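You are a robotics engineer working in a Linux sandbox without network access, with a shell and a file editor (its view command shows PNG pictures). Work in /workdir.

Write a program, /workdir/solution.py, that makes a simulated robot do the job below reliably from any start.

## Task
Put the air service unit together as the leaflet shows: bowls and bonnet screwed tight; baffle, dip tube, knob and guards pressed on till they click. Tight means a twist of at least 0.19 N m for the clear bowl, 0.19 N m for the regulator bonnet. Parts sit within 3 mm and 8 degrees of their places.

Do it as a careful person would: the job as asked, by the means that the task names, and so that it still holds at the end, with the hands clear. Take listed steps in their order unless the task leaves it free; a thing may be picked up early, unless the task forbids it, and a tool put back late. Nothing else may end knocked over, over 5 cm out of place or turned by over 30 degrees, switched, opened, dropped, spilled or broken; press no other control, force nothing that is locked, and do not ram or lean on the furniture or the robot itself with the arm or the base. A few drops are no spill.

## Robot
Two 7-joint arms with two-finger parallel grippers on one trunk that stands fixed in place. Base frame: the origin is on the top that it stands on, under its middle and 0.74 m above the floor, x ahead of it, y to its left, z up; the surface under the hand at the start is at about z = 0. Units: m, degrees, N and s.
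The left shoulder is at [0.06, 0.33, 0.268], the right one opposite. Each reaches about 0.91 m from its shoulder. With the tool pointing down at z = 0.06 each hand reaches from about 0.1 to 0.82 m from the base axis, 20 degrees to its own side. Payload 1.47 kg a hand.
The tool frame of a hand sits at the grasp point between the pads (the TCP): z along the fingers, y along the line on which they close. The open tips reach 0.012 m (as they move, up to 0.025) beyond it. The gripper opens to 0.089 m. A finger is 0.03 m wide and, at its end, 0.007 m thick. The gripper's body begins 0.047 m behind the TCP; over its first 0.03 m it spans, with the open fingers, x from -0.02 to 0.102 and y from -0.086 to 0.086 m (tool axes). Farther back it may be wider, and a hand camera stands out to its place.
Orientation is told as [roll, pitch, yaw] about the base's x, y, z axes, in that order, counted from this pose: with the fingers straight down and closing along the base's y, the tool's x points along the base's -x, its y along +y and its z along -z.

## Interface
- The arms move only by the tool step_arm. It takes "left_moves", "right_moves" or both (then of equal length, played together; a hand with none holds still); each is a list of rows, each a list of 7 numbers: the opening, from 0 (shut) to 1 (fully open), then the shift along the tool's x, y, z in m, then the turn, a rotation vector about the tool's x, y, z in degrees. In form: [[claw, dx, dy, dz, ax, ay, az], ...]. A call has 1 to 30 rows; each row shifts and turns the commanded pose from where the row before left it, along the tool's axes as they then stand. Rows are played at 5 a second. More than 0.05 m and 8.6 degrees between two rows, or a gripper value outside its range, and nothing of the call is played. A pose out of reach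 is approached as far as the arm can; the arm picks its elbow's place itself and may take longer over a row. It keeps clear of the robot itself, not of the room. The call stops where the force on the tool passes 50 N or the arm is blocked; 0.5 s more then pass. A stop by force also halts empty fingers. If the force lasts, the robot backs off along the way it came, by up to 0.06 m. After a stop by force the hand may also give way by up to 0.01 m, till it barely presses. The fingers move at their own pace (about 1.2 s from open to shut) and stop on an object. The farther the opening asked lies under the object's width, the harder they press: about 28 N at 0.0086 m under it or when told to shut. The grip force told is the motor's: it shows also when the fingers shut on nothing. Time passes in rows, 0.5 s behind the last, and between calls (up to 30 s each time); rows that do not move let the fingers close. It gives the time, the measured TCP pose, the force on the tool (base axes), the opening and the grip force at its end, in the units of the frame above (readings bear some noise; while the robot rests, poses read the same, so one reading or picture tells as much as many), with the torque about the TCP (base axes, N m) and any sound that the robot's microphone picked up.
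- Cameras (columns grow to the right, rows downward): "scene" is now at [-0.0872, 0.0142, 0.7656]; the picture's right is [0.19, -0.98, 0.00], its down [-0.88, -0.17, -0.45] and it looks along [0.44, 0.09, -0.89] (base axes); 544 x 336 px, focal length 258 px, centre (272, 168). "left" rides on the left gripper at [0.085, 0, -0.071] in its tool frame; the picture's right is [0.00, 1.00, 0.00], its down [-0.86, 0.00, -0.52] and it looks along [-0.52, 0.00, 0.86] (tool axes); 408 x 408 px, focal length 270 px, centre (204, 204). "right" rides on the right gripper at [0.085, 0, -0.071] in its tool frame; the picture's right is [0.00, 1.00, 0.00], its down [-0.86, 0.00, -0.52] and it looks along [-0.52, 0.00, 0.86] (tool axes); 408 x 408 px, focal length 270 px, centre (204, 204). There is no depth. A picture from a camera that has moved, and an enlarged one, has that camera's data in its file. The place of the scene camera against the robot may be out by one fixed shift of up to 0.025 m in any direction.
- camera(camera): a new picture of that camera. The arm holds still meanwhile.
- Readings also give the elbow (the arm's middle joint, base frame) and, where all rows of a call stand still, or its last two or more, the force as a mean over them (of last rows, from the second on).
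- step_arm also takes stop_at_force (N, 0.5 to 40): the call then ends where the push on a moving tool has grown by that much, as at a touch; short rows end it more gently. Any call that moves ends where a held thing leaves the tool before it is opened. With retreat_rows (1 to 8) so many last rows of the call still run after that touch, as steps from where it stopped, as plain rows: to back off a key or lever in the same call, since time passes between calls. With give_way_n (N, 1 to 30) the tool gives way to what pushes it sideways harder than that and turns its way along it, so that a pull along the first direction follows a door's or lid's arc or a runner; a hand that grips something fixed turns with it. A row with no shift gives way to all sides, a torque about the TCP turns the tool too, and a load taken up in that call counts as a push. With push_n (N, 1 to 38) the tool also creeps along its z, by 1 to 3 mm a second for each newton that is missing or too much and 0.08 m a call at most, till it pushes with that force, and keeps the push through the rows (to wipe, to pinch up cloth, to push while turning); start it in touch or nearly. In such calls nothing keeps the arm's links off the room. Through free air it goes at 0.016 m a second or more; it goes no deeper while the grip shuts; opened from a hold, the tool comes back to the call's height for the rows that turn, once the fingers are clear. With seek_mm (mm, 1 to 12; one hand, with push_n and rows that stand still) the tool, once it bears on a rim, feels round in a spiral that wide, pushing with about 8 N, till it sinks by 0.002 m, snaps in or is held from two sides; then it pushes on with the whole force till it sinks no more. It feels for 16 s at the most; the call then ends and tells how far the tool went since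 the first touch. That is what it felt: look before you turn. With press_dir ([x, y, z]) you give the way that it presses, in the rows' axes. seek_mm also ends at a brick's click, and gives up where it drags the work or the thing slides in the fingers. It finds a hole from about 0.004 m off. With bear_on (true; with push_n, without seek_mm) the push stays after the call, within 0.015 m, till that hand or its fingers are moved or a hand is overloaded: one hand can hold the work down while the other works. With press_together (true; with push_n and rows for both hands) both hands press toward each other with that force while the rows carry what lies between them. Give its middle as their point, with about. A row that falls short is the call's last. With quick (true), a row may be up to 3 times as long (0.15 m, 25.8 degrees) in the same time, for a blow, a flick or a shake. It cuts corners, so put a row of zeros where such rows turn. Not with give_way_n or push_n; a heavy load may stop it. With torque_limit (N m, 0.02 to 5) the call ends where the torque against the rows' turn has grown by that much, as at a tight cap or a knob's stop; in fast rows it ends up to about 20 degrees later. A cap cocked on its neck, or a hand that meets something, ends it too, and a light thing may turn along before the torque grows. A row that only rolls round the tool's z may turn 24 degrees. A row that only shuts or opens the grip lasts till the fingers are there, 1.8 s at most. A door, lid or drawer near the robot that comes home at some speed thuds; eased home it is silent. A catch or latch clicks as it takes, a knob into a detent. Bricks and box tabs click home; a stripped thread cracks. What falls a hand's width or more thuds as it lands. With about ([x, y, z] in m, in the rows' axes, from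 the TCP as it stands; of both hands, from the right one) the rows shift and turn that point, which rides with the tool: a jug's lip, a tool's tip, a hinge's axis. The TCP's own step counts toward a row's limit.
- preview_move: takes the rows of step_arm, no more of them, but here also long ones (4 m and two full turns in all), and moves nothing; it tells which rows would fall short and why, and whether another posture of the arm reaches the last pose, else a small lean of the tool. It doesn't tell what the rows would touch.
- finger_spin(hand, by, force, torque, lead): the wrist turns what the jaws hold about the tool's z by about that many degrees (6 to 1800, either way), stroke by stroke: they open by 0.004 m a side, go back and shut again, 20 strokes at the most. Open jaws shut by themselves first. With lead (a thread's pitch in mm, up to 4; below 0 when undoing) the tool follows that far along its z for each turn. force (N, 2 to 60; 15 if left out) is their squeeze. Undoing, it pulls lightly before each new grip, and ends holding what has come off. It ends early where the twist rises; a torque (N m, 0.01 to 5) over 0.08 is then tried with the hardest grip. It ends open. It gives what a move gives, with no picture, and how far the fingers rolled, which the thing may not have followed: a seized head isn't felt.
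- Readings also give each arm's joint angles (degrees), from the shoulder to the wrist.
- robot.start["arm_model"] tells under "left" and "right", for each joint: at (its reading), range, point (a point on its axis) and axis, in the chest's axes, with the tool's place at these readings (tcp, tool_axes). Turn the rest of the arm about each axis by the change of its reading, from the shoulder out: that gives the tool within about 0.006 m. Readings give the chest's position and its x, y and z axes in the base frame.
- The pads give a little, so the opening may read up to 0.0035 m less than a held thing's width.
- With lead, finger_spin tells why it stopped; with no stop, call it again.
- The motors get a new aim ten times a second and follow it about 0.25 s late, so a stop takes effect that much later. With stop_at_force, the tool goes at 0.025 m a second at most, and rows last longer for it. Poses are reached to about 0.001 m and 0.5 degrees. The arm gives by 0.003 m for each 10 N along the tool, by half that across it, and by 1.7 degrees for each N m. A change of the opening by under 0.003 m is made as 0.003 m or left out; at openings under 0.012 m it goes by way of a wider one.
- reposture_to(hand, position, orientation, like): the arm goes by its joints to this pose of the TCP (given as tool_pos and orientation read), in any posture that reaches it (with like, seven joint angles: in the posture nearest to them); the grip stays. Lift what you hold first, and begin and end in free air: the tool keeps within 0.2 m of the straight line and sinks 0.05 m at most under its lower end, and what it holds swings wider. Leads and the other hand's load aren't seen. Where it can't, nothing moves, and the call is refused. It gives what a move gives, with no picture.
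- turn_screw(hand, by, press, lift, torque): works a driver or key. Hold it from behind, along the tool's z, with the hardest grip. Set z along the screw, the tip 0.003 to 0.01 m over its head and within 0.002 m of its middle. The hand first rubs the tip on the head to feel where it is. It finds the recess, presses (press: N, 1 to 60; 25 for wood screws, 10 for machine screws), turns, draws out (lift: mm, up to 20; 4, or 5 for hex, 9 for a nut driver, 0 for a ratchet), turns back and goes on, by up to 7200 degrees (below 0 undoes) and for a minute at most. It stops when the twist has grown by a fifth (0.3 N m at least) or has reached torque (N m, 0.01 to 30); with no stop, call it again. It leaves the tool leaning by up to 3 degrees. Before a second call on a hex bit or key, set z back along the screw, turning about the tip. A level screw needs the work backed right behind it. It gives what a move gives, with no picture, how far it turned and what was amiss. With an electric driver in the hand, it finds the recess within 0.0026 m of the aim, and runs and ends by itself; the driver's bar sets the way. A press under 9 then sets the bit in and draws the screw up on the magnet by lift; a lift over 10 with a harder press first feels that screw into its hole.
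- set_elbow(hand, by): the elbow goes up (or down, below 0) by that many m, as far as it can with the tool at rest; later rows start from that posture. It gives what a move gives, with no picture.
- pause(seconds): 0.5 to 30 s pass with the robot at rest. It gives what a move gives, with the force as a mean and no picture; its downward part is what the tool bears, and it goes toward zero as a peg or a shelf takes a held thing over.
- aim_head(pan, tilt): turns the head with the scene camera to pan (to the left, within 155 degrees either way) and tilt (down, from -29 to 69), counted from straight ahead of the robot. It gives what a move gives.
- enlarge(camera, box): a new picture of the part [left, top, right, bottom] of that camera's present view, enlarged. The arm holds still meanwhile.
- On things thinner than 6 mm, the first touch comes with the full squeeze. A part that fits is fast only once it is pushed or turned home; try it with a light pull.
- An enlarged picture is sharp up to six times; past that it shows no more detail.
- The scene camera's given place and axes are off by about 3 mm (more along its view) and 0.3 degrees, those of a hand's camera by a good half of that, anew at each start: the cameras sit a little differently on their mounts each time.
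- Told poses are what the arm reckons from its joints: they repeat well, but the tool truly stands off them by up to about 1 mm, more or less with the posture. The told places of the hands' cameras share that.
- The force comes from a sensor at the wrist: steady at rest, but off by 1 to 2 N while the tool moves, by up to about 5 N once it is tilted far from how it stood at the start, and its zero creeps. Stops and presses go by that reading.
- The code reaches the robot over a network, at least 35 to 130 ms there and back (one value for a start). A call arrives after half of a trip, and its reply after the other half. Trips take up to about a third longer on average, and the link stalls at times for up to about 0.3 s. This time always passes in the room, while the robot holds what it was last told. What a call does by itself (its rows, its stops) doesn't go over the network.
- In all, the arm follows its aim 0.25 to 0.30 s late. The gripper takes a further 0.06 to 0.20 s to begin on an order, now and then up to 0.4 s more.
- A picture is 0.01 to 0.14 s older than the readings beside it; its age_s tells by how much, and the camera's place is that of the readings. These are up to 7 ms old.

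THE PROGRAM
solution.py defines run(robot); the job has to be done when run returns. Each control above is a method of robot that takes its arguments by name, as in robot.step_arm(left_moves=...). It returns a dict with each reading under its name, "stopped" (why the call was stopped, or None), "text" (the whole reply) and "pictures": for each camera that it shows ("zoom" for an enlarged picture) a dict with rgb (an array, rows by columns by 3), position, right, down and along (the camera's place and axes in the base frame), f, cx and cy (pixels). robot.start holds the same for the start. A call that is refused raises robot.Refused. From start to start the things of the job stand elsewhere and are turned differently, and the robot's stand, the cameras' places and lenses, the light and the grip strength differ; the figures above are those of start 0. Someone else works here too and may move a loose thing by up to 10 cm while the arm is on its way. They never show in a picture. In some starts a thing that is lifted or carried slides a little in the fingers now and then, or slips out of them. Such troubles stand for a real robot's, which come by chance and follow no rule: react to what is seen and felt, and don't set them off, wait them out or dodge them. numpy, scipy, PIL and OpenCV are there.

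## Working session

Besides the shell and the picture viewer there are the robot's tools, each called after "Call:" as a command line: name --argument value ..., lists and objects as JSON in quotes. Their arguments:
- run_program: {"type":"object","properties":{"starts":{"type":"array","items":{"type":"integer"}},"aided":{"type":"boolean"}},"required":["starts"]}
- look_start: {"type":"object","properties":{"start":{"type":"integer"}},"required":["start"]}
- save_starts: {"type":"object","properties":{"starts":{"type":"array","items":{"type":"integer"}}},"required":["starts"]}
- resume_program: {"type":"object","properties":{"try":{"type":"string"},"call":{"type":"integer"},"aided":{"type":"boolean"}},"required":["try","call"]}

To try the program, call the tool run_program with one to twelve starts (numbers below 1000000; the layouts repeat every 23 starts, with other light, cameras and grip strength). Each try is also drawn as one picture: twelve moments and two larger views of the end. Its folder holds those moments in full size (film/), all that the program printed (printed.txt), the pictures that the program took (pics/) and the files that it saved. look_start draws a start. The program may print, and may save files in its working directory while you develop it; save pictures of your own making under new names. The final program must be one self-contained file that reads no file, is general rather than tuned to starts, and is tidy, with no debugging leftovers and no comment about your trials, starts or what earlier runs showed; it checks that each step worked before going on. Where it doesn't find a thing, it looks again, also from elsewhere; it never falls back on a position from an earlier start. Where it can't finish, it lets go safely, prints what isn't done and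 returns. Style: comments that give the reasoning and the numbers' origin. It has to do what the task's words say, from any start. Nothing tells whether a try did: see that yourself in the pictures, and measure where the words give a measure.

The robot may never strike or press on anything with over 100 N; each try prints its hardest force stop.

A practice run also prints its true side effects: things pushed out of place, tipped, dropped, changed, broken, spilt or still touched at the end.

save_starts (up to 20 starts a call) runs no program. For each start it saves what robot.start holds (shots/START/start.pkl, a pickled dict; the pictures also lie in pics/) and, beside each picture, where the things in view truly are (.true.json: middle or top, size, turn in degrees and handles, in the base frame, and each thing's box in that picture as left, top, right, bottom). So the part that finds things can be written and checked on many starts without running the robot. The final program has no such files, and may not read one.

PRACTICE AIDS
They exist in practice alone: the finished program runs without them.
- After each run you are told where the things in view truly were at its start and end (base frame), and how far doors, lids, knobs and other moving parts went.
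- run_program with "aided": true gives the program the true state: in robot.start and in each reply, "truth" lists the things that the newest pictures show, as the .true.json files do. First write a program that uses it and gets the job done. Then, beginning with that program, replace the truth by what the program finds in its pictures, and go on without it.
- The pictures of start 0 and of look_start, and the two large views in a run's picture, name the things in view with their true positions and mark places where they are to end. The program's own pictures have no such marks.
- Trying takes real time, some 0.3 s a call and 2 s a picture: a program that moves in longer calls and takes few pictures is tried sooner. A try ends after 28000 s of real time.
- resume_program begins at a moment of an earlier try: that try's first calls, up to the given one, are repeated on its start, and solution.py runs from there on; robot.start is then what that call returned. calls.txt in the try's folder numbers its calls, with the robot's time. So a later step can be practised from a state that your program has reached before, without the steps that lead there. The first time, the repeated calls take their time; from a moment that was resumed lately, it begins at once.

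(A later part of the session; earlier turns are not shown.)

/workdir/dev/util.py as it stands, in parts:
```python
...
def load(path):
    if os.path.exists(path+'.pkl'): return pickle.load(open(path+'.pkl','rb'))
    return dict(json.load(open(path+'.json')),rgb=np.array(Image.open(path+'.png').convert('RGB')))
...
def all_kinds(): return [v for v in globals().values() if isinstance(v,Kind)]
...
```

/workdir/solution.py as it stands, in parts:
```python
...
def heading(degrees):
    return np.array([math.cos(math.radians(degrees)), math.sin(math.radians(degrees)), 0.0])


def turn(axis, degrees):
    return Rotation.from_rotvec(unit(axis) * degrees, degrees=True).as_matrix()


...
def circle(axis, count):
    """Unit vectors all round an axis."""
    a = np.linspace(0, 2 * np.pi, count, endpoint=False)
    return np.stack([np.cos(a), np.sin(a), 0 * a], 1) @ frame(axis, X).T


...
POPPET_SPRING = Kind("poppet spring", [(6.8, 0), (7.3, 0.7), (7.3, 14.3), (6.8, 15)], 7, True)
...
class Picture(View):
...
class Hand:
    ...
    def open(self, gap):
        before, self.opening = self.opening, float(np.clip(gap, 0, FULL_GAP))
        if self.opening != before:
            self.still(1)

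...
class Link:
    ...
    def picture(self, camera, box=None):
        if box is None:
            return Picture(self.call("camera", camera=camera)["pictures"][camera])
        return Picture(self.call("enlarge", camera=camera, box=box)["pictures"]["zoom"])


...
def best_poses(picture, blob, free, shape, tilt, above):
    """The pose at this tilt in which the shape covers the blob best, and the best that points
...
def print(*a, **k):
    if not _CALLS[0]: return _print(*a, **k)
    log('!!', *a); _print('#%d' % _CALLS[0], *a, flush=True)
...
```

```bash
cd /workdir && cat src/50_arm.py
```

```text
# ---------------------------------------------------------------- the arms

FULL_GAP = 0.089
HALF_FINGER = 0.016   # half a finger's width
HOVER = 0.09          # the hand comes straight down on things from this far above them
TOUCH = 4.0           # N; above what the force reading is off by while the tool moves
SWINGS = (0, -35, 35, -70, 70)   # the elbow's places that are tried
DICE = np.random.default_rng(0)


def tip_reach(gap):
    """How far the tips stand beyond the TCP: the fingers swing on links 55 mm long, and reach
    farthest (25.7 mm) at an opening of 18 mm."""
    return 0.0257 - 0.055 + math.sqrt(0.055 ** 2 - ((gap - 0.018) / 2) ** 2)


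def gripper_balls(gap):
    """Balls (x, y, z, radius in the tool's axes) that fill the gripper at this opening."""
    tip, pad = tip_reach(gap), gap / 2
    knuckle = (0.048 + 0.36 * gap, -0.040 - 0.33 * gap)
    side = [(x, pad + 0.0035, tip - z, 0.004) for x in np.linspace(-0.013, 0.013, 5)
            for z in (0.003, 0.009, 0.016, 0.024, 0.033, 0.042)]
    side += [(0, pad + 0.007, tip - z, 0.008) for z in (0.018, 0.028, 0.038)]
    side += [(0, y, z, 0.012) for y, z in spaced((pad + 0.009, tip - 0.047), knuckle, 4)]
    side += [(x, y, -0.055, 0.009) for x in (-0.015, 0.015) for y in (0.008, 0.025, 0.042)]
    side += [(0, 0.030, -0.072, 0.025), (0, 0.022, -0.100, 0.032), (0, 0.015, -0.130, 0.037)]
    middle = [(0, 0, -0.072, 0.025), (-0.045, 0, -0.099, 0.027),   # palm, and the box on its back
              (0.094, 0, -0.081, 0.021), (0.07, 0, -0.097, 0.01), (0.05, 0, -0.11, 0.01)]   # camera
    return np.vstack([side, np.array(side) * [1, -1, 1, 1], middle])


def leaning(lean, yaw):
    """Tool axes with the camera toward the heading `yaw` and its side raised by `lean`."""
    return turn(Z, yaw) @ turn(Y, -lean) @ frame(-Z, X)


def carried(balls, positions, axes):
    """The centres of tool-fixed balls for a batch of tool poses."""
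    return positions[:, None] + balls[:, :3] @ axes.transpose(0, 2, 1)


def nearest(a, a_radii, b, b_radii):
    """The least gap between two sets of balls, for each member of a batch."""
    square = (a * a).sum(-1)[..., :, None] + (b * b).sum(-1)[..., None, :] - 2 * a @ np.swapaxes(b, -1, -2)
    return (np.sqrt(np.maximum(square, 0)) - a_radii[:, None] - b_radii).min((-1, -2))


class Chain:
    """An arm's joints, from the model that the robot tells; works on batches of postures."""

    COLUMN, UPPER, FORE, WRIST = slice(0, 7), slice(7, 13), slice(13, 26), slice(26, 31)

    def __init__(self, start, side):
        model, chest = start["arm_model"][side], np.array(start["chest axes"]).T
        self.at, (self.low, self.high) = np.array(model["at"]), np.array(model["range"]).T
        self.points = np.array(model["point"]) @ chest.T + start["chest position"]
        self.joints = np.array([unit(a) for a in model["axis"]]) @ chest.T
        self.tcp = chest @ model["tcp"] + start["chest position"]
        self.tool = Rotation.from_matrix(chest @ np.array(model["tool_axes"]).T).as_matrix()
        self.mirror = -1 if side == "left" else 1

    def forward(self, postures):
        """Joint points, joint axes, TCP and tool axes."""
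        postures = np.atleast_2d(postures)
        rotation, shift = np.tile(np.eye(3), (len(postures), 1, 1)), np.zeros((len(postures), 3))
        points, joints = np.empty((2, len(postures), 7, 3))
        for j, (point, joint) in enumerate(zip(self.points, self.joints)):
            points[:, j], joints[:, j] = rotation @ point + shift, rotation @ joint
            by, cross = np.radians(postures[:, j] - self.at[j])[:, None, None], np.cross(np.eye(3), joint)
            rotation = rotation @ (np.eye(3) + np.sin(by) * cross + (1 - np.cos(by)) * (cross @ cross))
            shift = points[:, j] - rotation @ point
        return points, joints, rotation @ self.tcp + shift, rotation @ self.tool

    def solve(self, positions, axes, postures, rounds=25):
        """Damped Newton steps to these tool poses. The third joint, which swings the elbow, is kept."""
        postures, free = np.array(postures, float), [0, 1, 3, 4, 5, 6]
        for _ in range(rounds):
            points, joints, tcp, tool = self.forward(postures)
            twist = Rotation.from_matrix(axes @ tool.transpose(0, 2, 1)).as_rotvec()
            miss = np.hstack([positions - tcp, 0.3 * twist])
            slopes = np.concatenate([np.cross(joints, tcp[:, None] - points), 0.3 * joints], 2)[:, free]
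            step = np.linalg.solve(slopes @ slopes.transpose(0, 2, 1) + 1e-4 * np.eye(6), slopes @ miss[..., None])[..., 0]
            postures[:, free] += np.degrees(step / np.maximum(1, 2 * np.abs(step).max(1, keepdims=True)))
        postures[:, ::2] = (postures[:, ::2] + 180) % 360 - 180
        inside = ((postures > self.low + 6) & (postures < self.high - 6)).all(1)
        return postures, inside & (np.linalg.norm(miss, axis=1) < 5e-4)

    def postures(self, positions, axes, swings):
        """Elbow-up postures that reach these poses, and the number of the pose that each reaches."""
        wrists = positions - 0.25 * axes[:, :, 2] - self.points[0]
        bearings = self.mirror * np.degrees(np.arctan2(wrists[:, 1], wrists[:, 0]))
        seeds = [(bearing - s, -10, s, 125, roll, 65, 0) for bearing in bearings for s in swings for roll in (-45, 45)]
        which = np.repeat(np.arange(len(positions)), 2 * len(swings))
        found, good = self.solve(positions[which], axes[which], seeds)
        good[1::2] &= ~(good[::2] & (np.abs(found[::2] - found[1::2]).max(1) < 2))
        return found[good], which[good]

    def balls(self, postures):
        """Balls that fill the arm (the links sit beside their joints), and the tool's pose."""
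        points, joints, tcp, tool = self.forward(postures)
        shoulder, elbow, wrist, flange = points[:, 1], points[:, 3], points[:, 4], points[:, 6]
        up, fore = (points[:, 2] - shoulder) / 0.293, joints[:, 4] * self.mirror
        a, b, c = (joints[:, j] * self.mirror for j in (1, 3, 5))
        links = [(shoulder - 0.23 * Z, shoulder, 0.052, 6), (shoulder - 0.02 * a, shoulder, 0.052, 1),
                 (shoulder + 0.085 * a, shoulder + 0.085 * a + 0.12 * up, 0.052, 3),
                 (shoulder + 0.13 * up, shoulder + 0.23 * up, 0.052, 3),
                 (elbow + 0.02 * b, elbow - 0.085 * b, 0.052, 3),
                 (elbow - 0.08 * b + 0.05 * fore, wrist - 0.25 * fore - 0.075 * b, 0.05, 2),
                 (wrist - 0.26 * fore, wrist - 0.14 * fore, 0.045, 4),
                 (wrist - 0.11 * fore - 0.045 * c, wrist - 0.07 * c, 0.04, 4),
                 (wrist, flange - 0.095 * tool[:, :, 2], 0.047, 3), (flange - 0.05 * tool[:, :, 2], flange, 0.042, 2)]
        centres = np.stack([p + k * (q - p) for p, q, _, n in links for k in np.linspace(0, 1, n)], 1)
        return centres, np.concatenate([[r] * n for _, _, r, n in links]), tcp, tool


class Hand:
    """One arm with its gripper and camera. `aim` is the commanded pose, which the robot keeps from
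    call to call; the tool itself rests up to a millimetre off it."""

    def __init__(self, link, side):
        self.link, self.side, self.chain = link, side, Chain(link.reply, side)
        self.room = self.other = self.part = self.pick = None
        self.parked, self.stows = None, []   # where it waits, and the postures in which it could
        self.aim, self.opening = self.pose, FULL_GAP
        self.fix, self.stations = np.zeros(6), None
        self.lens = Picture(link.reply["pictures"][side])
        position, axes = self.pose
        self.camera = axes.T @ (self.lens.eye - position), axes.T @ self.lens.axes

    def reading(self, name):
        return np.array(self.link.reply[f"{self.side}_{name}"], float)

    @property
    def pose(self):
        turned = Rotation.from_euler("xyz", self.reading("orientation"), degrees=True)
        return self.reading("tool_pos"), turned.as_matrix() @ TOOL_DOWN

    @property
    def posture(self):
        return self.reading("joint angles")

    @property
    def gap(self):
        return float(self.reading("finger_gap"))

    def held(self):
        """Where the held part's foot is, and its axis."""
        position, axes = self.pose
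        return position + axes @ self.part.grip.base, axes @ self.part.grip.axis

    def holds(self):
        """Whether the part is still between the pads. They give by up to 3.5 mm, and close by
        SQUEEZE on nothing."""
        return self.part is not None and self.gap > self.part.grip.gap - 0.005

    def check_hold(self):
        if not self.holds():
            raise Trouble(f"the {self.part.kind.name} slipped out of the fingers")

    # -- seeing

    def view(self, pose=None):
        position, axes = self.pose if pose is None else pose
        return View(position + axes @ self.camera[0], axes @ self.camera[1], self.lens.f,
                    self.lens.middle, self.lens.size, self.fix)

    def look(self, points=None, box=None):
        """A picture from this hand, enlarged round the points or to the box if either is given. The
        camera's told place is off by a millimetre or two in a way that doesn't turn with the hand,
        so it is reckoned from the tool's instead."""
        picture = self.link.picture(self.side, box if points is None else self.view().box_round(points))
        picture.told_eye = self.pose[0] + picture.told_axes @ self.camera[1].T @ self.camera[0]
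        picture.mount(self.fix)
        return picture

    def fingers(self):
        position, axes = self.pose
        tip, pad = tip_reach(self.gap), self.gap / 2
        return [Box((-HALF_FINGER, y, -0.05), (HALF_FINGER, y + 0.010, tip), position, axes)
                for y in (pad, -pad - 0.010)]

    def in_the_way(self):
        """Clouds of points whose hulls hide the gripper, and what it holds, in its own pictures."""
        position, axes = self.pose
        tip, pad = tip_reach(self.gap), self.gap / 2
        finger = [(pad, tip), (pad + 0.008, tip), (pad, tip - 0.05), (pad + 0.015, tip - 0.05), (pad + 0.015, tip - 0.014)]
        links = [(pad, tip - 0.05), (pad + 0.004, tip - 0.034), (pad + 0.02, tip - 0.034), (0.004, -0.06),
                 (0.064 + 0.36 * self.gap, -0.032 - 0.33 * self.gap), (0.064 + 0.36 * self.gap, -0.08), (0.004, -0.08)]
        clouds = [[(x, side * y, z) for y, z in outline for x in (-half, half)]
                  for outline, half in ((finger, HALF_FINGER), (links, 0.02)) for side in (1, -1)]
        held = self.part.shape.solids(*self.held()) if self.part else []
        return [position + np.array(cloud) @ axes.T for cloud in clouds] + [solid.points() for solid in held]

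    # -- keeping clear

    def robot_solids(self):
        """The mast, and the arms' feet with the plugs behind them."""
        feet = [flat(hand.chain.points[0]) for hand in (self, self.other)]
        return MAST + [Rod(foot, foot + 0.012 * Z, 0.065) for foot in feet] + [
            Box((-0.115, -0.03, 0), (0, 0.03, 0.065), foot) for foot in feet]

    def tool_balls(self, gap=None):
        balls = gripper_balls(self.gap if gap is None else gap)
        if self.part is None:
            return balls
        points = self.part.shape.surface(self.part.grip.base, self.part.grip.axis, 10).reshape(-1, 3)
        if self.part.slid:   # it may have swung any way between the pads
            points = np.vstack([points @ turn(Y, swung) for swung in range(-90, 91, 30)])[::3]
            points = points[points[:, 2] > -0.04]
        return np.vstack([balls, np.hstack([points, np.full((len(points), 1), 2 * MM)])])

    def body(self, posture=None, with_tool=True):
        """The centres and radii of all this arm's balls."""
        centres, radii, tcp, tool = self.chain.balls(self.posture if posture is None else posture)
        balls = self.tool_balls()[:None if with_tool else 0]
        return np.vstack([centres[0], carried(balls, tcp, tool)[0]]), np.concatenate([radii, balls[:, 3]])

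    def tool_slack(self, positions, axes, balls, solids):
        """How far the gripper stays from the solids and the robot's stand at each of these poses."""
        centres = carried(balls, positions, axes)
        gaps = np.minimum(distance_to(solids, centres), distance_to(self.robot_solids(), centres) - 0.008)
        return (gaps - balls[:, 3]).min(1)

    def arm_slack(self, postures, balls, stows):
        """How far the arm stays from the room, from itself and from the other arm in each of these
        postures, less a margin for the coarseness of its balls."""
        centres, radii, tcp, tool = self.chain.balls(postures)
        moving, wrist, inner = slice(Chain.UPPER.start, None), Chain.WRIST, slice(0, Chain.UPPER.stop)
        gaps = np.minimum(distance_to(self.room.solids() + MAST, centres[:, moving], 0.15), centres[:, moving, 2])
        slack = (gaps - radii[moving]).min(1) - 0.008
        coarse = balls[(balls[:, 3] > 5 * MM) | (np.arange(len(balls)) % 3 == 0)]
        hand = np.concatenate([centres[:, wrist], carried(coarse, tcp, tool)], 1)
        sizes = np.concatenate([radii[wrist], coarse[:, 3]])
        slack = np.minimum(slack, nearest(hand, sizes, centres[:, inner], radii[inner]) - 0.012)
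        slack = np.minimum(slack, nearest(hand[:, 5:], sizes[5:], centres[:, Chain.FORE], radii[Chain.FORE]) - 0.012)
        whole = np.concatenate([centres[:, Chain.UPPER.start:wrist.start], hand], 1)
        sizes = np.concatenate([radii[Chain.UPPER.start:wrist.start], sizes])
        return np.minimum(slack, [nearest(whole, sizes, *self.other.body(stow)) - 0.012 for stow in stows])

    def slack(self, postures, gap=None):
        balls = self.tool_balls(gap)
        _, _, tcp, tool = self.chain.forward(postures)
        return np.minimum(self.arm_slack(postures, balls, [self.other.posture])[0],
                          self.tool_slack(tcp, tool, balls, self.room.solids() + [TABLE]))

    def strain(self, postures):
        """A cost for postures that are twisted, stretched, near a joint's end, near a singular wrist or far away."""
        room_left = np.minimum(postures - self.chain.low, self.chain.high - postures)
        return (np.abs(postures[:, 2]) / 150 + np.maximum(0, np.abs(postures[:, 4]) - 70) / 60
                + np.maximum(0, 20 - room_left).sum(1) / 15 + np.maximum(0, 20 - np.abs(postures[:, 5])) / 20
                + np.maximum(0, 75 - postures[:, 3]) / 25 + np.abs(postures - self.posture).max(1) / 600)

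    def options(self, positions, axes, swings=SWINGS, gap=None, least=0.015):
        """Clear postures for free-air poses: (cost, number of the pose, posture), best first."""
        postures, which = self.chain.postures(np.array(positions), np.array(axes), swings)
        if not len(postures):
            return []
        slack = self.slack(postures, gap)
        cost = self.strain(postures) + np.maximum(0, 0.04 - slack) * 25
        return [(cost[i], which[i], postures[i]) for i in np.argsort(cost) if slack[i] > least]

    def approaches(self, positions, axes, balls, solids, rises=HOVER * Z, tight=False):
        """Ways of coming down on these poses from `rises` above them while the other hand waits:
        (cost, number of the pose, posture above it, the other's posture), best first. The robot's
        own guard holds an arm back at a slack of 5 mm or so; only a tight spot is worth trying that."""
        rises, slack = np.broadcast_to(rises, positions.shape), np.ones(len(positions))
        for share in np.linspace(0, 1, 5):
            clear = np.flatnonzero(slack > 0.002)
            if len(clear):
                slack[clear] = np.minimum(slack[clear], self.tool_slack((positions + share * rises)[clear], axes[clear], balls, solids))
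        clear = np.flatnonzero(slack > (0.002 if tight else 0.004))
        above, which = self.chain.postures((positions + rises)[clear], axes[clear], SWINGS) if len(clear) else ([], [])
        if not len(above):
            return []
        which, stows = clear[which], self.other.stows if tight else [self.other.parked]
        below, good = self.chain.solve(positions[which], axes[which], above, rounds=8)
        spare = np.minimum(self.arm_slack(above, balls, stows), self.arm_slack(below, balls, stows)).clip(max=0.04)
        stow, spare = spare.argmax(0), spare.max(0)
        good &= (spare > (0 if tight else 0.015)) & (np.abs(above - below).max(1) < 45)
        cost = ((self.strain(above) + self.strain(below)) / 2 + (0.04 - spare) * 25
                + np.maximum(0, 0.015 - spare) * 150 + np.maximum(0, 0.015 - slack[which]) * 120)
        return [(cost[i], which[i], above[i], stows[stow[i]]) for i in np.argsort(cost) if good[i]]

    # -- moving through free air

    def route(self, goal):
        """A chain of postures to the goal with clear joint-space lines between them. The lines of a
        random road map are checked only as the shortest way comes to need them."""
        start, pace = self.posture, np.array([0.5, 0.5, 0.35, 0.4, 0.25, 0.25, 0.1]) * math.pi / 180
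        ends = self.slack(np.array([start, goal]))

        def clear(a, b):
            way = spaced(a, b, int(np.abs(b - a) @ pace / 0.012) + 2)
            need = np.minimum(0.02, np.minimum(ends[0] - 0.002 + 0.05 * np.abs(way - start) @ pace,
                                               ends[1] - 0.002 + 0.05 * np.abs(way - goal) @ pace))
            return (self.slack(way) > need).all()

        if clear(start, goal):
            return [goal]
        _, _, tcp, tool = self.chain.forward(np.array([start, goal] * 2))
        lifted, good = self.chain.solve(tcp + np.outer([0.07, 0.07, 0.16, 0.16], Z), tool, [start, goal] * 2)
        for spread in (15, 30, 50, 20, 40):
            nodes = start + DICE.random((90, 1)) * (goal - start) + DICE.normal(0, spread, (90, 7))
            nodes = np.clip(nodes - [0, 0, 0, spread / 2, 0, 0, 0], self.chain.low + 8, self.chain.high - 8)
            nodes = np.vstack([start, goal, lifted[good], nodes[self.slack(nodes) > 0.025]])
            length, known = np.abs(nodes[:, None] - nodes) @ pace + 0.15, set()
            for _ in range(150):
                before = dijkstra(length, indices=1, return_predecessors=True)[1]
                if before[0] < 0:
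                    break
                way = [0]
                while way[-1] != 1:
                    way.append(before[way[-1]])
                for a, b in zip(way, way[1:]):
                    if (a, b) not in known and not clear(nodes[a], nodes[b]):
                        length[a, b] = length[b, a] = 0
                        break
                    known.add((a, b))
                else:
                    return list(nodes[way[1:]])
        raise NoWay(f"the {self.side} arm finds no clear way")

    def travel(self, goal, pose=None):
        """Go to a posture; `pose` is the tool's exact pose there."""
        route = self.route(goal)
        while route:
            _, _, tcp, tool = self.chain.forward(spaced(self.posture, route[0], 9))
            # The robot takes a joint-space line only if the tool stays near the straight one;
            # a line that it doesn't take is halved.
            bulge = np.linalg.norm(tcp - spaced(tcp[0], tcp[-1], 9), axis=1).max()
            position, axes = (tcp[-1], tool[-1]) if len(route) > 1 or pose is None else pose
            if bulge < 0.12 and tcp[:, 2].min() > min(tcp[0, 2], tcp[-1, 2]) - 0.03 and self.reposture(position, axes, route[0]):
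                route.pop(0)
            elif np.abs(route[0] - self.posture).max() > 15:
                route.insert(0, (self.posture + route[0]) / 2)
            else:
                raise NoWay(f"the robot won't move its {self.side} arm that way")

    def travel_to_any(self, ways):
        """Go to the first of these (position, axes, posture) to which there is a way."""
        for position, axes, posture in ways[:5]:
            try:
                return self.travel(posture, (position, axes))
            except NoWay:
                continue
        raise NoWay(f"the {self.side} hand can't get where it should")

    def reposture(self, position, axes, posture):
        """One joint-space line; tells whether the robot took it."""
        angles = Rotation.from_matrix(axes @ TOOL_DOWN).as_euler("xyz", degrees=True)
        try:
            self.link.call("reposture_to", hand=self.side, position=position.tolist(),
                           orientation=angles.tolist(), like=posture.tolist())
        except Trouble:
            return False
        if self.link.reply["stopped"] or norm(self.pose[0] - position) > 0.01:
            self.aim = self.pose
            if self.part:
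                self.check_hold()
            raise Trouble(f"the {self.side} arm was stopped on its way")
        self.aim = position, axes
        return True

    def go(self, positions, axes, costs=None, **how):
        """Go to the best of these free-air poses that can be reached."""
        options = self.options(positions, axes, **how)
        if costs is not None:
            options.sort(key=lambda option: option[0] + costs[option[1]])
        self.travel_to_any([(positions[k], axes[k], posture) for _, k, posture in options])

    # -- moving along straight lines

    def rows(self, position, axes, step):
        start, facing = self.aim
        twist = Rotation.from_matrix(facing.T @ axes).as_rotvec(degrees=True)
        count = max(1, math.ceil(norm(position - start) / step), math.ceil(norm(twist) / 7))
        each, rows = Rotation.from_rotvec(twist / count, degrees=True).as_matrix(), []
        for _ in range(count):
            rows.append([self.opening / FULL_GAP, *(facing.T @ (position - start) / count), *(twist / count)])
            facing = facing @ each
        return np.array(rows).tolist()

    def play(self, rows, **how):
        return self.link.call("step_arm", **{f"{self.side}_moves": rows}, **how)

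    def move(self, position, axes=None, step=0.02, **how):
        """Move in a straight line; tells whether the tool got there without being stopped."""
        start, axes = self.aim[0], self.aim[1] if axes is None else axes
        rows = self.rows(position, axes, step)
        for first in range(0, len(rows), 30):
            if self.play(rows[first:first + 30], **how)["stopped"]:
                # A stop leaves the aim on the line, as far along as the tool got.
                way = (position - start) / max(norm(position - start), 1e-9)
                along = start + way * np.dot(self.pose[0] - start, way)
                self.aim = (along, axes) if angle(axes[:, 0], self.pose[1][:, 0]) < 1 else self.pose
                break
        else:
            self.aim = position, axes
        if norm(self.pose[0] - self.aim[0]) > 0.012:
            self.aim = self.pose
            return False
        return not self.link.reply["stopped"]

    def feel(self, position, axes=None, step=0.005):
        """Move slowly, and stop at a touch; tells whether the way was free."""
        return self.move(position, axes, step, stop_at_force=TOUCH)

    @contextmanager
    def dipping(self, up=Z):
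        """Whatever happens meanwhile, the hand comes up again to this height, the given way."""
        height = self.aim[0][2]
        try:
            yield
        finally:
            self.move(self.aim[0] + up * (height - self.aim[0][2]) / up[2], step=0.015)

    def still(self, rows, **how):
        return self.play([[self.opening / FULL_GAP, 0, 0, 0, 0, 0, 0]] * rows, **how)

    def open(self, gap):
        before, self.opening = self.opening, float(np.clip(gap, 0, FULL_GAP))
        if self.opening != before:
            self.still(1)

    def push(self, force, rows, **how):
        """Creep along the fingers till they push with this force."""
        self.still(rows, push_n=force, **how)
        self.aim = self.pose[0], self.aim[1]


class Link:
    """The robot's controls, with the newest reply and the sounds heard so far."""

    def __init__(self, robot):
        self.robot, self.reply, self.sounds = robot, robot.start, []

    def call(self, control, **arguments):
        try:
            reply = getattr(self.robot, control)(**arguments)
        except self.robot.Refused as refusal:
            raise Trouble(f"{control} was refused: {refusal}") from None
        self.reply = {**self.reply, **reply}
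        if reply.get("heard"):
            self.sounds.append(str(reply["heard"]))
        return reply

    def clicked(self, since):
        return any("snap" in sound or "click" in sound for sound in self.sounds[since:])

    def picture(self, camera, box=None):
        if box is None:
            return Picture(self.call("camera", camera=camera)["pictures"][camera])
        return Picture(self.call("enlarge", camera=camera, box=box)["pictures"]["zoom"])
```

```bash
cd /workdir && cat dev/log.py dev/sub.py tmp/cap.py dev/vraw.py dev/t_rec.py
```

```text
import pickle, time
def _fmt(a):
    if isinstance(a, (np.ndarray, list, tuple)):
        try: return str(np.round(np.array(a, float), 4 if np.abs(np.array(a, float)).max() < 1.01 else 2).tolist())
        except Exception: return str(a)
    if isinstance(a, (float, np.floating)): return '%.4f' % a
    return str(a)
_CALLS = [0]
def log(*a):
    with open('log.txt', 'a') as f: _print('#%d' % _CALLS[0], ' '.join(_fmt(x) for x in a), file=f)
_call = Link.call
def _counted(self, control, **k):
    _CALLS[0] += 1
    try: r = _call(self, control, **k)
    except Trouble as t:
        _CALLS[0] -= 1; log('REFUSED', t, _fmt(k.get('position')), _fmt(k.get('orientation')), _fmt(k.get('like'))); raise
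    ex = [l for l in r['text'].split('\n') if not l.startswith(('left_', 'right_', 'chest', 'head', 'clock', 'left joints allow', 'right joints allow')) and 'cx and cy' not in l]
    if control not in ('camera', 'enlarge') and (ex or r['stopped']):
        s = k.get('hand') or ('left' if 'left_moves' in k else 'right')
        log('   ~', control, r['clock'], r[s + '_tool_pos'], 'F', r[s + '_force'], 'gap', r[s + '_finger_gap'], (r['stopped'] or '').replace('the force on the tool changed by as much as was asked','FORCE').replace('the commanded pose now','cmd').replace('; cmd lies on the row\'s line, as far along as the tool got','').replace('stopped in row','row')[:230], [e[:330] for e in ex if e != r['stopped']])
    return r
Link.call = _counted
_LINK = [None]
_init = Link.__init__
def _init2(self, robot):
    _init(self, robot); _LINK[0] = self
Link.__init__ = _init2
def truth(part):
    tr = _LINK[0].reply.get('truth')
    if tr:
        for t in (tr['things'] if isinstance(tr, dict) else tr):
            if np.linalg.norm(np.array(t['centre'][:2]) - part.base[:2]) < 0.03 and part.kind.name.split()[-1] in t['name']: log('   TRUE', t['name'], np.array(t['centre']) * 1000, np.array(t['foot_top_z']) * 1000, t['tilt'], t['yaw'])
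def keep(picture, part, hand):
    from PIL import Image
    Image.fromarray(picture.rgb).save('k%03d.jpg' % _CALLS[0], quality=92)
def save_state(f):
    if not hasattr(f, 'room') or f.room is None: return
    pickle.dump(dict(origin=f.room.origin, axes=f.room.axes, leaflet=f.room.leaflet, hands=[dict(fix=h.fix, stations=h.stations, parked=h.parked, aim=h.aim, stows=h.stows, pick=h.pick and dict(lean=h.pick.lean, lean_down=h.pick.lean_down), opening=h.opening, camera=h.camera, lens=(h.lens.f, h.lens.middle, h.lens.size), chain=h.chain.__dict__) for h in f.hands],
        parts=[dict(kind=p.kind.name, base=p.base, axis=p.axis, fitted=p.fitted, slid=p.slid, marks=p.marks and p.marks.__dict__, hand=p.hand and p.hand.side, grip=p.grip and p.grip.__dict__) for p in f.room.parts]), open('state%03d.pkl' % _CALLS[0], 'wb'))
def load_state(robot, path, start):
    first = pickle.load(open('/workdir/shots/%d/start.pkl' % start, 'rb')); s = pickle.load(open('/workdir/runs/' + path + '.pkl', 'rb'))
    now = robot.start
    class R: start = first
    f = Fitter(R); f.link.robot = robot; f.link.reply = {**first, **now}
    _CALLS[0] = int(path.split('state')[-1])
    f.room = Room(s['origin'], s['axes']); f.room.leaflet = s.get('leaflet', (np.array([0.17, 0.02, 0]), np.eye(3))); f.planner = Planner(f.room, f.hands)
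    for h, d in zip(f.hands, s['hands']):
        h.room, h.fix, h.stations, h.parked, h.aim, h.opening = f.room, d['fix'], d['stations'], d['parked'], d['aim'], d['opening']
    for h, d in zip(f.hands, s['hands']):
        h.stows = d.get('stows'); h.pick = Pick.__new__(Pick); h.pick.__dict__.update(d.get('pick') or dict(lean=0, lean_down=d.get('lean_down')))
    K = {k.name: k for k in globals().values() if isinstance(k, Kind)}
    for d in s['parts']:
        p = Part(K[d['kind']]); p.base, p.axis, p.fitted, p.slid = d['base'], d['axis'], d['fitted'], d.get('slid', False)
        if d.get('marks'): p.marks = GripMarks.__new__(GripMarks); p.marks.__dict__ = d['marks']
        if d['hand']: p.hand = f.hands[d['hand'] == 'right']; p.hand.part = p; p.grip = Grip(**d['grip'])
        f.room.parts.append(p)
    return f
def show(r):
    log('TEXT', [l for l in r['text'].split('\n') if not l.startswith(('left_', 'right_', 'chest', 'head', 'left joints allow', 'right joints allow'))], [k for k in r if not k.startswith(('left_', 'right_'))])
def true_in_hand(hand):
    tr = _LINK[0].reply.get('truth'); part = hand.part
    if not tr: return ''
    pos, ax = hand.pose; mid = pos + ax @ (part.grip.base + part.grip.axis * part.shape.height / 2)
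    ts = [t for t in (tr['things'] if isinstance(tr, dict) else tr) if _isa(t, part.kind) and norm(np.array(t['centre']) - mid) < 0.04]
    if not ts: return 'TRUE?'
    t = min(ts, key=lambda t: norm(np.array(t['centre']) - mid))
    return 'TRUE %s tilt %s/%.0f' % (_fmt(((np.array(t['centre']) - mid) @ ax * 1000).round(1) + 0.0), t['tilt'], angle(ax @ part.grip.axis, Z))
def keep_blob(picture, blob, free, mat, hand):
    pickle.dump(dict(told=dict(position=picture.eye, right=picture.axes[:, 0], down=picture.axes[:, 1], along=picture.axes[:, 2], f=picture.f, cx=picture.middle[0], cy=picture.middle[1], rgb=picture.rgb),
        blob=np.packbits(blob), free=np.packbits(free), mat=np.packbits(mat), boxes=[s.__dict__ for s in hand.fingers()], truth=_LINK[0].reply.get('truth')), open('b%03d.pkl' % _CALLS[0], 'wb'))
def _things():
    tr = _LINK[0].reply.get('truth')
    return [] if not tr else tr['things'] if isinstance(tr, dict) else tr
def _isa(t, kind): return TRUE_NAMES.get(t['name']) == kind.name
TRUE_NAMES={'swirl ring':'swirl ring','filter element':'filter element','filter baffle':'baffle','dip tube':'dip tube','poppet spring':'poppet spring','brass poppet':'poppet','regulator diaphragm':'diaphragm','main spring':'main spring','spring button':'spring button','regulator bonnet':'bonnet','regulator knob':'knob','clear bowl':'bowl','bowl guard':'guard'}
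def true_at(step, seat):
    return ' '.join('TRUE %s z%s tilt %s' % (_fmt((np.array(t['centre'][:2]) - seat[:2]) * 1000 + 1e-9), _fmt(np.array(t['foot_top_z']) * 1000), t['tilt']) for t in _things() if _isa(t, step.kind) and norm(np.array(t['centre'][:2]) - seat[:2]) < 0.04)
def keep_seat(picture, step, seat, hand):
    pickle.dump(dict(told=dict(position=picture.eye, right=picture.axes[:, 0], down=picture.axes[:, 1], along=picture.axes[:, 2], f=picture.f, cx=picture.middle[0], cy=picture.middle[1], rgb=picture.rgb),
        step=STEPS.index(step), seat=seat, boxes=[s.__dict__ for s in hand.fingers()], true=true_at(step, seat)), open('s%03d.pkl' % _CALLS[0], 'wb'))
_print = print
def print(*a, **k):
    if not _CALLS[0]: return _print(*a, **k)
    log('!!', *a); _print('#%d' % _CALLS[0], *a, flush=True)
def steps(f, which):
    for s in which: f.complete(s)
    for h in f.hands: f.park(h)
_run = run
def run(robot):
    try: _run(robot)
    except Exception as e:
        import traceback; log(traceback.format_exc()); print('ENDED BY', repr(e))
def sub(p,*pairs):
    p='/workdir/src/'+p; s=open(p).read()
    for a,b in pairs:
        assert s.count(a)==1,(p,s.count(a),a)
        s=s.replace(a,b)
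    open(p,'w').write(s)
def between(p,a,b,new):
    p='/workdir/src/'+p; s=open(p).read(); assert s.count(a)==1,(a,s.count(a)); i=s.index(a); j=s.index(b,i+1) if b else len(s)
    open(p,'w').write(s[:i]+new+s[j:])
exec(open('/workdir/solution.py').read()); exec(open('/workdir/dev/util.py').read())
K={k.name:k for k in all_kinds()}
_we=wrong_end
def wrong_end(picture, shape, base, axis):
    top = np.dot(picture.eye - base, axis) > shape.height / 2
    middle = base + top * shape.height * axis
    xx, _, yy = picture.slopes
    face = picture.patch([middle + 0.8 * shape.radius * circle(axis, 24)])
    print('   we', np.round(axis,2), top, round(angle(picture.eye - middle, axis if top else -axis)), ((xx + yy)[face] > max(9, 16 * np.median(xx + yy))).mean().round(3), np.median(xx+yy), _we(picture,shape,base,axis))
    return _we(picture,shape,base,axis)
_fs=fit_shape
def fit_shape(*a,**k):
    r=_fs(*a,**k); print('   fit',a[1].height,np.round(r[1],2),round(r[2],2)); return r
for f in sys.argv[1:]:
    d=pickle.load(open('/workdir/runs/%s.pkl'%f,'rb')); pic=Picture(d['told']); h,w=d['told']['rgb'].shape[:2]
    blob,free,mat=(np.unpackbits(d[k])[:h*w].reshape(h,w)>0 for k in ('blob','free','mat'))
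    gs=recognise(pic,blob,free,mat,list(K.values()),[])
    print([(round(m,2),k.name,np.round(a,2),round(overlap(pic,blob,free,k.shape,b,a,0)[0],2)) for m,k,b,a in gs])
    print([t for t in (d['truth']['things'] if isinstance(d['truth'],dict) else d['truth']) if 'knob' in t['name']], pic.eye)
    im=pic.rgb.copy(); im[blob&~grown(~blob,1)==False]=im[blob&~grown(~blob,1)==False]
    m,k,b,a=gs[0]; im=dots(pic,k.shape.outline(b,a,pic.eye,0.0003)[0]); im[blob^grown(blob,1)]=(0,255,0)
    grid([im],1,scale=2)
import sys; exec(open('/workdir/dev/util.py').read()); import numpy as np, cv2
t=[label(pickle.load(open('/workdir/runs/'+a+'.pkl','rb'))['told']['rgb'].copy(),a[-12:]) for a in sys.argv[2:]]
t=[cv2.resize(x,(300,300),interpolation=cv2.INTER_AREA) for x in t]
grid(t,int(sys.argv[1]))
# re-run recognise on saved identify blobs and compare with the truth saved with them
exec(open('/workdir/solution.py').read()); exec(open('/workdir/dev/util.py').read())
K={k.name:k for k in all_kinds()}; good=[]
for pat in sys.argv[1:]:
  for f in sorted(glob.glob('/workdir/runs/%s/b[0-9]*.pkl'%pat)):
    d=pickle.load(open(f,'rb')); pic=Picture(d['told']); h,w=d['told']['rgb'].shape[:2]
    blob,free,mat=(np.unpackbits(d[k])[:h*w].reshape(h,w)>0 for k in ('blob','free','mat'))
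    boxes=[]
    for b in d['boxes']: x=Box((0,0,0),(1,1,1)); x.__dict__.update(b); boxes.append(x)
    gs=recognise(pic,blob,free,mat,list(K.values()),boxes); merit,kind,base,axis=gs[0] if gs else (0,None,None,None)
    rim=grown(np.pad(blob,2),2)&~np.pad(blob,2); cut=1-np.pad(free,2)[rim].mean()
    tr=d['truth']; tr=(tr['things'] if isinstance(tr,dict) else tr) or []
    ok='?'
    if kind and tr:
        mid=base+axis*kind.shape.height/2; t=min(tr,key=lambda t:norm(np.array(t['centre'])-mid))
        ta=turn(Z,t['yaw'])@turn(Y,t['tilt'])@Z; e=norm(flat(np.array(t['centre'])-mid))*1000
        ok='ok' if TRUE.get(t['name'])==kind.name and e<6 and (abs(angle(axis,Z)-t['tilt'])<15 or kind.reversible and abs(180-angle(axis,Z)-t['tilt'])<15) else 'WRONG %s %.0fmm tilt %s'%(t['name'],e,t['tilt'])
    acc=merit>0.72+0.4*cut
    if kind and kind.cap and os.environ.get('CAPS'): print(f[-20:-4],ok,[('%.2f'%m,k.name[:6],round(angle(a,Z))) for m,k,b,a in gs[:4]])
    if ok=='ok' and acc: good.append((round(merit-0.4*cut,2),kind.name))
    else: print(f[-20:-4],kind and kind.name,'%.2f cut %.2f'%(merit,cut),'ACCEPT' if acc else 'reject',ok)
print(len(good),sorted(good)[:12])
```

```bash
cd /workdir && python3 dev/vraw.py 5 030_start2/b267 030_start2/b272 030_start2/b284 030_start2/b289 030_start2/b309 030_start6/b270 030_start6/b274 030_start6/b285 030_start6/b289 030_start6/b297 030_start6/b301 030_start2/b072 030_start2/b246 030_start6/b071 030_start6/b250 && cat dev/util.py
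```

```text
import pickle,json,glob,os,sys,time
from PIL import Image
def load(path):
    if os.path.exists(path+'.pkl'): return pickle.load(open(path+'.pkl','rb'))
    return dict(json.load(open(path+'.json')),rgb=np.array(Image.open(path+'.png').convert('RGB')))
def dots(pic,pts,col=(255,0,0),im=None):
    im=pic.rgb.copy() if im is None else im
    for u,v in pic.pixels(pts):
        if 0<=u<im.shape[1] and 0<=v<im.shape[0]: im[int(v),int(u)]=col
    return im
def grid(tiles,cols,path='/workdir/pics/a.png',scale=1):
    h=max(t.shape[0] for t in tiles);w=max(t.shape[1] for t in tiles)
    W=np.zeros((h*((len(tiles)+cols-1)//cols),w*cols,3),np.uint8)
    for k,t in enumerate(tiles): W[k//cols*h:k//cols*h+t.shape[0],k%cols*w:k%cols*w+t.shape[1]]=t
    if scale!=1: W=cv2.resize(W,None,fx=scale,fy=scale,interpolation=cv2.INTER_AREA)
    Image.fromarray(W).save(path)
def label(im,t):
    im=np.ascontiguousarray(im); cv2.putText(im,t,(3,14),0,0.5,(255,0,255)); return im
TRUE={'swirl ring':'swirl ring','filter element':'filter element','filter baffle':'baffle','dip tube':'dip tube','poppet spring':'poppet spring','brass poppet':'poppet','regulator diaphragm':'diaphragm','main spring':'main spring','spring button':'spring button','regulator bonnet':'bonnet','regulator knob':'knob','clear bowl':'bowl','bowl guard':'guard'}
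def offline(s,e=None):
    class R: start=dict(s['start'])
    b=Bench(R); b.room=Room(s['origin'],s['axes'])
    for h in b.hands: h.room=b.room
    return b
def restore(b,e):
    for h,q in zip(b.hands,e['postures']): b.link.reply[h.side+'_joint angles']=q
    h=b.hands[e['side']=='right']
    _,_,tcp,tool=h.chain.forward(h.posture)
    b.link.reply[h.side+'_tool_pos']=tcp[0]; b.link.reply[h.side+'_orientation']=Rotation.from_matrix(tool[0]@TOOL_DOWN).as_euler('xyz',degrees=True)
    return h
def all_kinds(): return [v for v in globals().values() if isinstance(v,Kind)]
def layout(n):
    st=pickle.load(open('/workdir/shots/%d/start.pkl'%n,'rb')); things={}
    for f in glob.glob('/workdir/shots/%d/pics/*.true.json'%n):
        for t in json.load(open(f))['things']: things[t['name'],tuple(t['centre'])]=t
    class R: start=dict(st)
    b=Bench(R); _,o,ax=guess_unit(Picture(st['pictures']['scene']))
    pic=Picture(st['pictures']['scene']); room=Room(o,ax); room.origin,room.axes,_=fit_unit(room,pic,0.02); *room.leaflet,_=fit_leaflet(room,pic)
    room.origin=np.array([0.348 if room.origin[0]>0.323 else 0.298, round((room.origin[1]+0.01)/0.05)*0.05-0.01,0]); room.axes=np.eye(3); b.room=room
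    K={k.name:k for k in all_kinds()}
    for t in things.values():
        if t['name'] not in TRUE: continue
        p=Part(K[TRUE[t['name']]]); tilt=min(p.kind.rests,key=lambda r:abs(r-t['tilt']))
        p.axis=turn(Z,t['yaw'])@turn(Y,tilt)@Z; p.base=flat(np.array(t['centre'])-p.axis*p.shape.height/2)+p.shape.lift(p.axis)*Z
        b.room.parts.append(p)
    for h in b.hands: h.room=b.room
    for h in b.hands:
        side=-h.chain.mirror; y=np.clip(b.room.origin[1]+side*0.36,-0.5,0.5)
        spots=[(x,y-side*i,0.40) for i in (0,0.05,0.1) for x in (0.36,0.44)]
        o=h.options(np.array(spots),[leaning(0,0)]*6,least=-1); o.sort(key=lambda q:q[0]+0.15*q[1])
        h.parked=o[0][2]; b.link.reply[h.side+'_joint angles']=h.parked
    for h in b.hands: set_stows(h)
    return b
def set_stows(h):
    _,_,tcp,tool=h.chain.forward(h.parked)
    aside=h.options([tcp[0]+[0.12,0,0.06]],[tool[0]],swings=(-150,-100,-50,50,100,150))
    h.stows=[h.parked]+[q for _,_,q in aside]
```

View /workdir/pics/a.png

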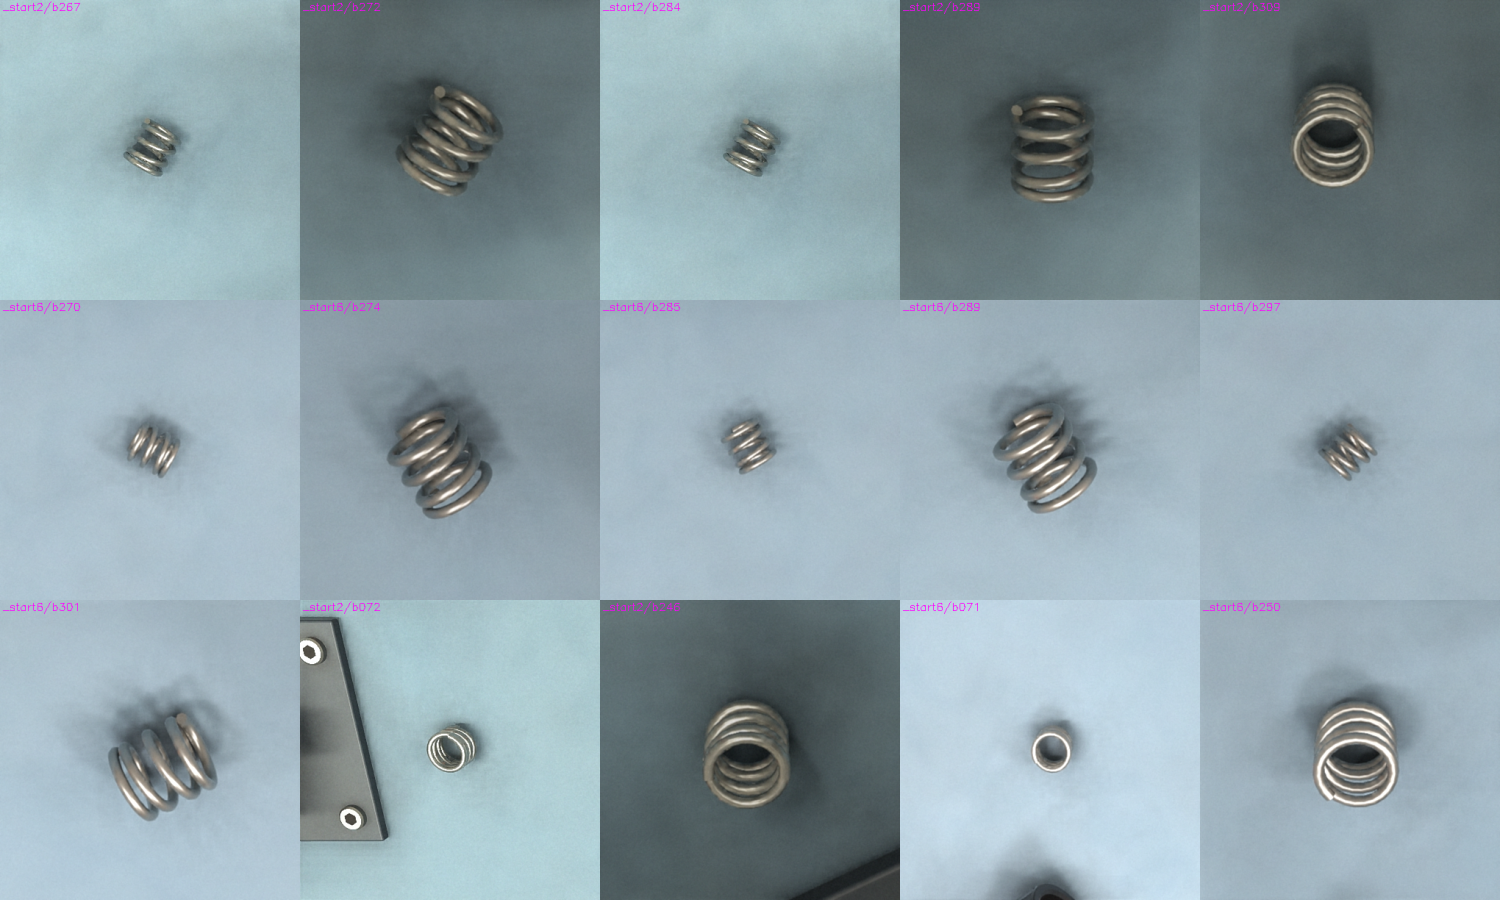

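```bash
cd /workdir && cat > tmp/coil.py <<'E'
exec(open('/workdir/solution.py').read()); exec(open('/workdir/dev/util.py').read())
K={k.name:k for k in all_kinds()}
def coils(picture, shape, base, axis):
    outward = circle(axis, 36)
    outward = outward[outward @ (picture.eye - base) > 2 * shape.radius * 0]
    points = base + np.linspace(0.1, 0.9, 30)[:, None, None] * shape.height * axis + 0.85 * shape.radius * outward
    tangents = np.broadcast_to(np.cross(axis, outward), points.shape)
    at, normals = picture.normals(points.reshape(-1, 3), tangents.reshape(-1, 3))
    u, v = np.clip(at, 0, picture.size - 1).astype(int).T
    xx, xy, yy = (s[v, u] for s in picture.slopes)
    nx, ny = normals.T
    return (xx * nx * nx + 2 * xy * nx * ny + yy * ny * ny).sum() / (xx + yy).sum()
for f in sys.argv[1:]:
    d=pickle.load(open('/workdir/runs/%s.pkl'%f,'rb')); pic=Picture(d['told']); h,w=d['told']['rgb'].shape[:2]
    blob,free,mat=(np.unpackbits(d[k])[:h*w].reshape(h,w)>0 for k in ('blob','free','mat'))
    t=[t for t in (d['truth']['things'] if isinstance(d['truth'],dict) else d['truth']) if 'poppet spring' in t['name']][0]
    k=POPPET_SPRING; ta=turn(Z,t['yaw'])@turn(Y,t['tilt'])@Z; tb=np.array(t['centre'])-ta*k.shape.height/2
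    up=best_poses(pic,blob,free,k.shape,0,0)[0]; ly=best_poses(pic,blob,free,k.shape,90,0)[0]
    mid=ly[1]+ly[2]*k.shape.height/2
    sc=[coils(pic,k.shape,mid-heading(y)*k.shape.height/2,heading(y)) for y in range(0,180,3)]
    print(f[4:],'true tilt',t['tilt'],'yaw',round(t['yaw']%180),'c true %.2f'%coils(pic,k.shape,tb,ta),'| up cover %.2f c %.2f'%(up[0],coils(pic,k.shape,up[1],up[2])),'| ly cover %.2f yaw %.0f c %.2f'%(ly[0],math.degrees(math.atan2(ly[2][1],ly[2][0]))%180,coils(pic,k.shape,ly[1],ly[2])),'best c %.2f yaw %d'%(max(sc),3*np.argmax(sc)),'off',((mid-t['centre'])*1000).round(1))
E
python3 tmp/coil.py 030_start2/b267 030_start2/b272 030_start2/b284 030_start2/b289 030_start2/b309 030_start6/b270 030_start6/b274 030_start6/b285 030_start6/b289 030_start6/b297 030_start6/b301 030_start2/b072 030_start2/b246 030_start6/b071 030_start6/b250; python3 - <<'E'
import pickle
d=pickle.load(open('/workdir/runs/030_start6/b274.pkl','rb'))
print([t for t in (d['truth']['things'] if isinstance(d['truth'],dict) else d['truth']) if 'poppet spring' in t['name']])
E
```

```text
start2/b267 true tilt 90 yaw 58 c true 0.12 | up cover 0.72 c 0.80 | ly cover 0.69 yaw 143 c 0.85 best c 0.88 yaw 162 off [-0.7  0.6  0.3]
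start2/b272 true tilt 90 yaw 58 c true 0.36 | up cover 0.82 c 0.78 | ly cover 0.89 yaw 146 c 0.90 best c 0.90 yaw 147 off [ 0.8 -0.4  0.3]
start2/b284 true tilt 90 yaw 60 c true 0.14 | up cover 0.72 c 0.78 | ly cover 0.71 yaw 154 c 0.88 best c 0.88 yaw 156 off [-0.1 -0.1  0.3]
start2/b289 true tilt 90 yaw 60 c true 0.18 | up cover 0.91 c 0.81 | ly cover 0.89 yaw 146 c 0.91 best c 0.93 yaw 150 off [ 0.3 -0.9  0.3]
start2/b309 true tilt 180 yaw 46 c true 0.88 | up cover 0.96 c 0.95 | ly cover 0.87 yaw 86 c 0.75 best c 0.75 yaw 93 off [ 1.1 -1.2 -0.7]
start6/b270 true tilt 90 yaw 151 c true 0.16 | up cover 0.73 c 0.77 | ly cover 0.69 yaw 64 c 0.90 best c 0.90 yaw 63 off [0.1 1.  0.3]
start6/b274 true tilt 90 yaw 151 c true 0.26 | up cover 0.72 c 0.82 | ly cover 0.73 yaw 67 c 0.88 best c 0.89 yaw 57 off [-0.3  0.3  0.3]
start6/b285 true tilt 90 yaw 120 c true 0.08 | up cover 0.74 c 0.82 | ly cover 0.66 yaw 37 c 0.91 best c 0.91 yaw 36 off [-0.6  0.1  0.3]
start6/b289 true tilt 90 yaw 120 c true 0.19 | up cover 0.70 c 0.81 | ly cover 0.70 yaw 30 c 0.91 best c 0.91 yaw 30 off [ 0.3 -0.9  0.3]
start6/b297 true tilt 90 yaw 46 c true 0.24 | up cover 0.69 c 0.79 | ly cover 0.70 yaw 135 c 0.89 best c 0.89 yaw 135 off [-0.2  0.2  0.3]
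start6/b301 true tilt 90 yaw 46 c true 0.37 | up cover 0.57 c 0.76 | ly cover 0.64 yaw 132 c 0.85 best c 0.87 yaw 138 off [-0.8 -0.7  0.3]
start2/b072 true tilt 0 yaw 160 c true 0.95 | up cover 0.90 c 0.95 | ly cover 0.83 yaw 116 c 0.68 best c 0.71 yaw 111 off [-0.3  0.5 -0.7]
start2/b246 true tilt 0 yaw 160 c true 0.82 | up cover 0.95 c 0.96 | ly cover 0.87 yaw 60 c 0.77 best c 0.81 yaw 66 off [ 1.6 -1.1 -0.7]
start6/b071 true tilt 0 yaw 122 c true 0.95 | up cover 0.92 c 0.97 | ly cover 0.80 yaw 68 c 0.45 best c 0.52 yaw 132 off [-0.1  1.1 -0.7]
start6/b250 true tilt 0 yaw 122 c true 0.96 | up cover 0.94 c 0.96 | ly cover 0.85 yaw 162 c 0.70 best c 0.71 yaw 162 off [-0.4  0.2 -0.7]
[{'name': 'poppet spring', 'centre': [0.506, -0.475, 0.007], 'size': [0.015, 0.015, 0.015], 'yaw': 151.0, 'tilt': 90, 'foot_top_z': [-0.003, 0.018]}]
```

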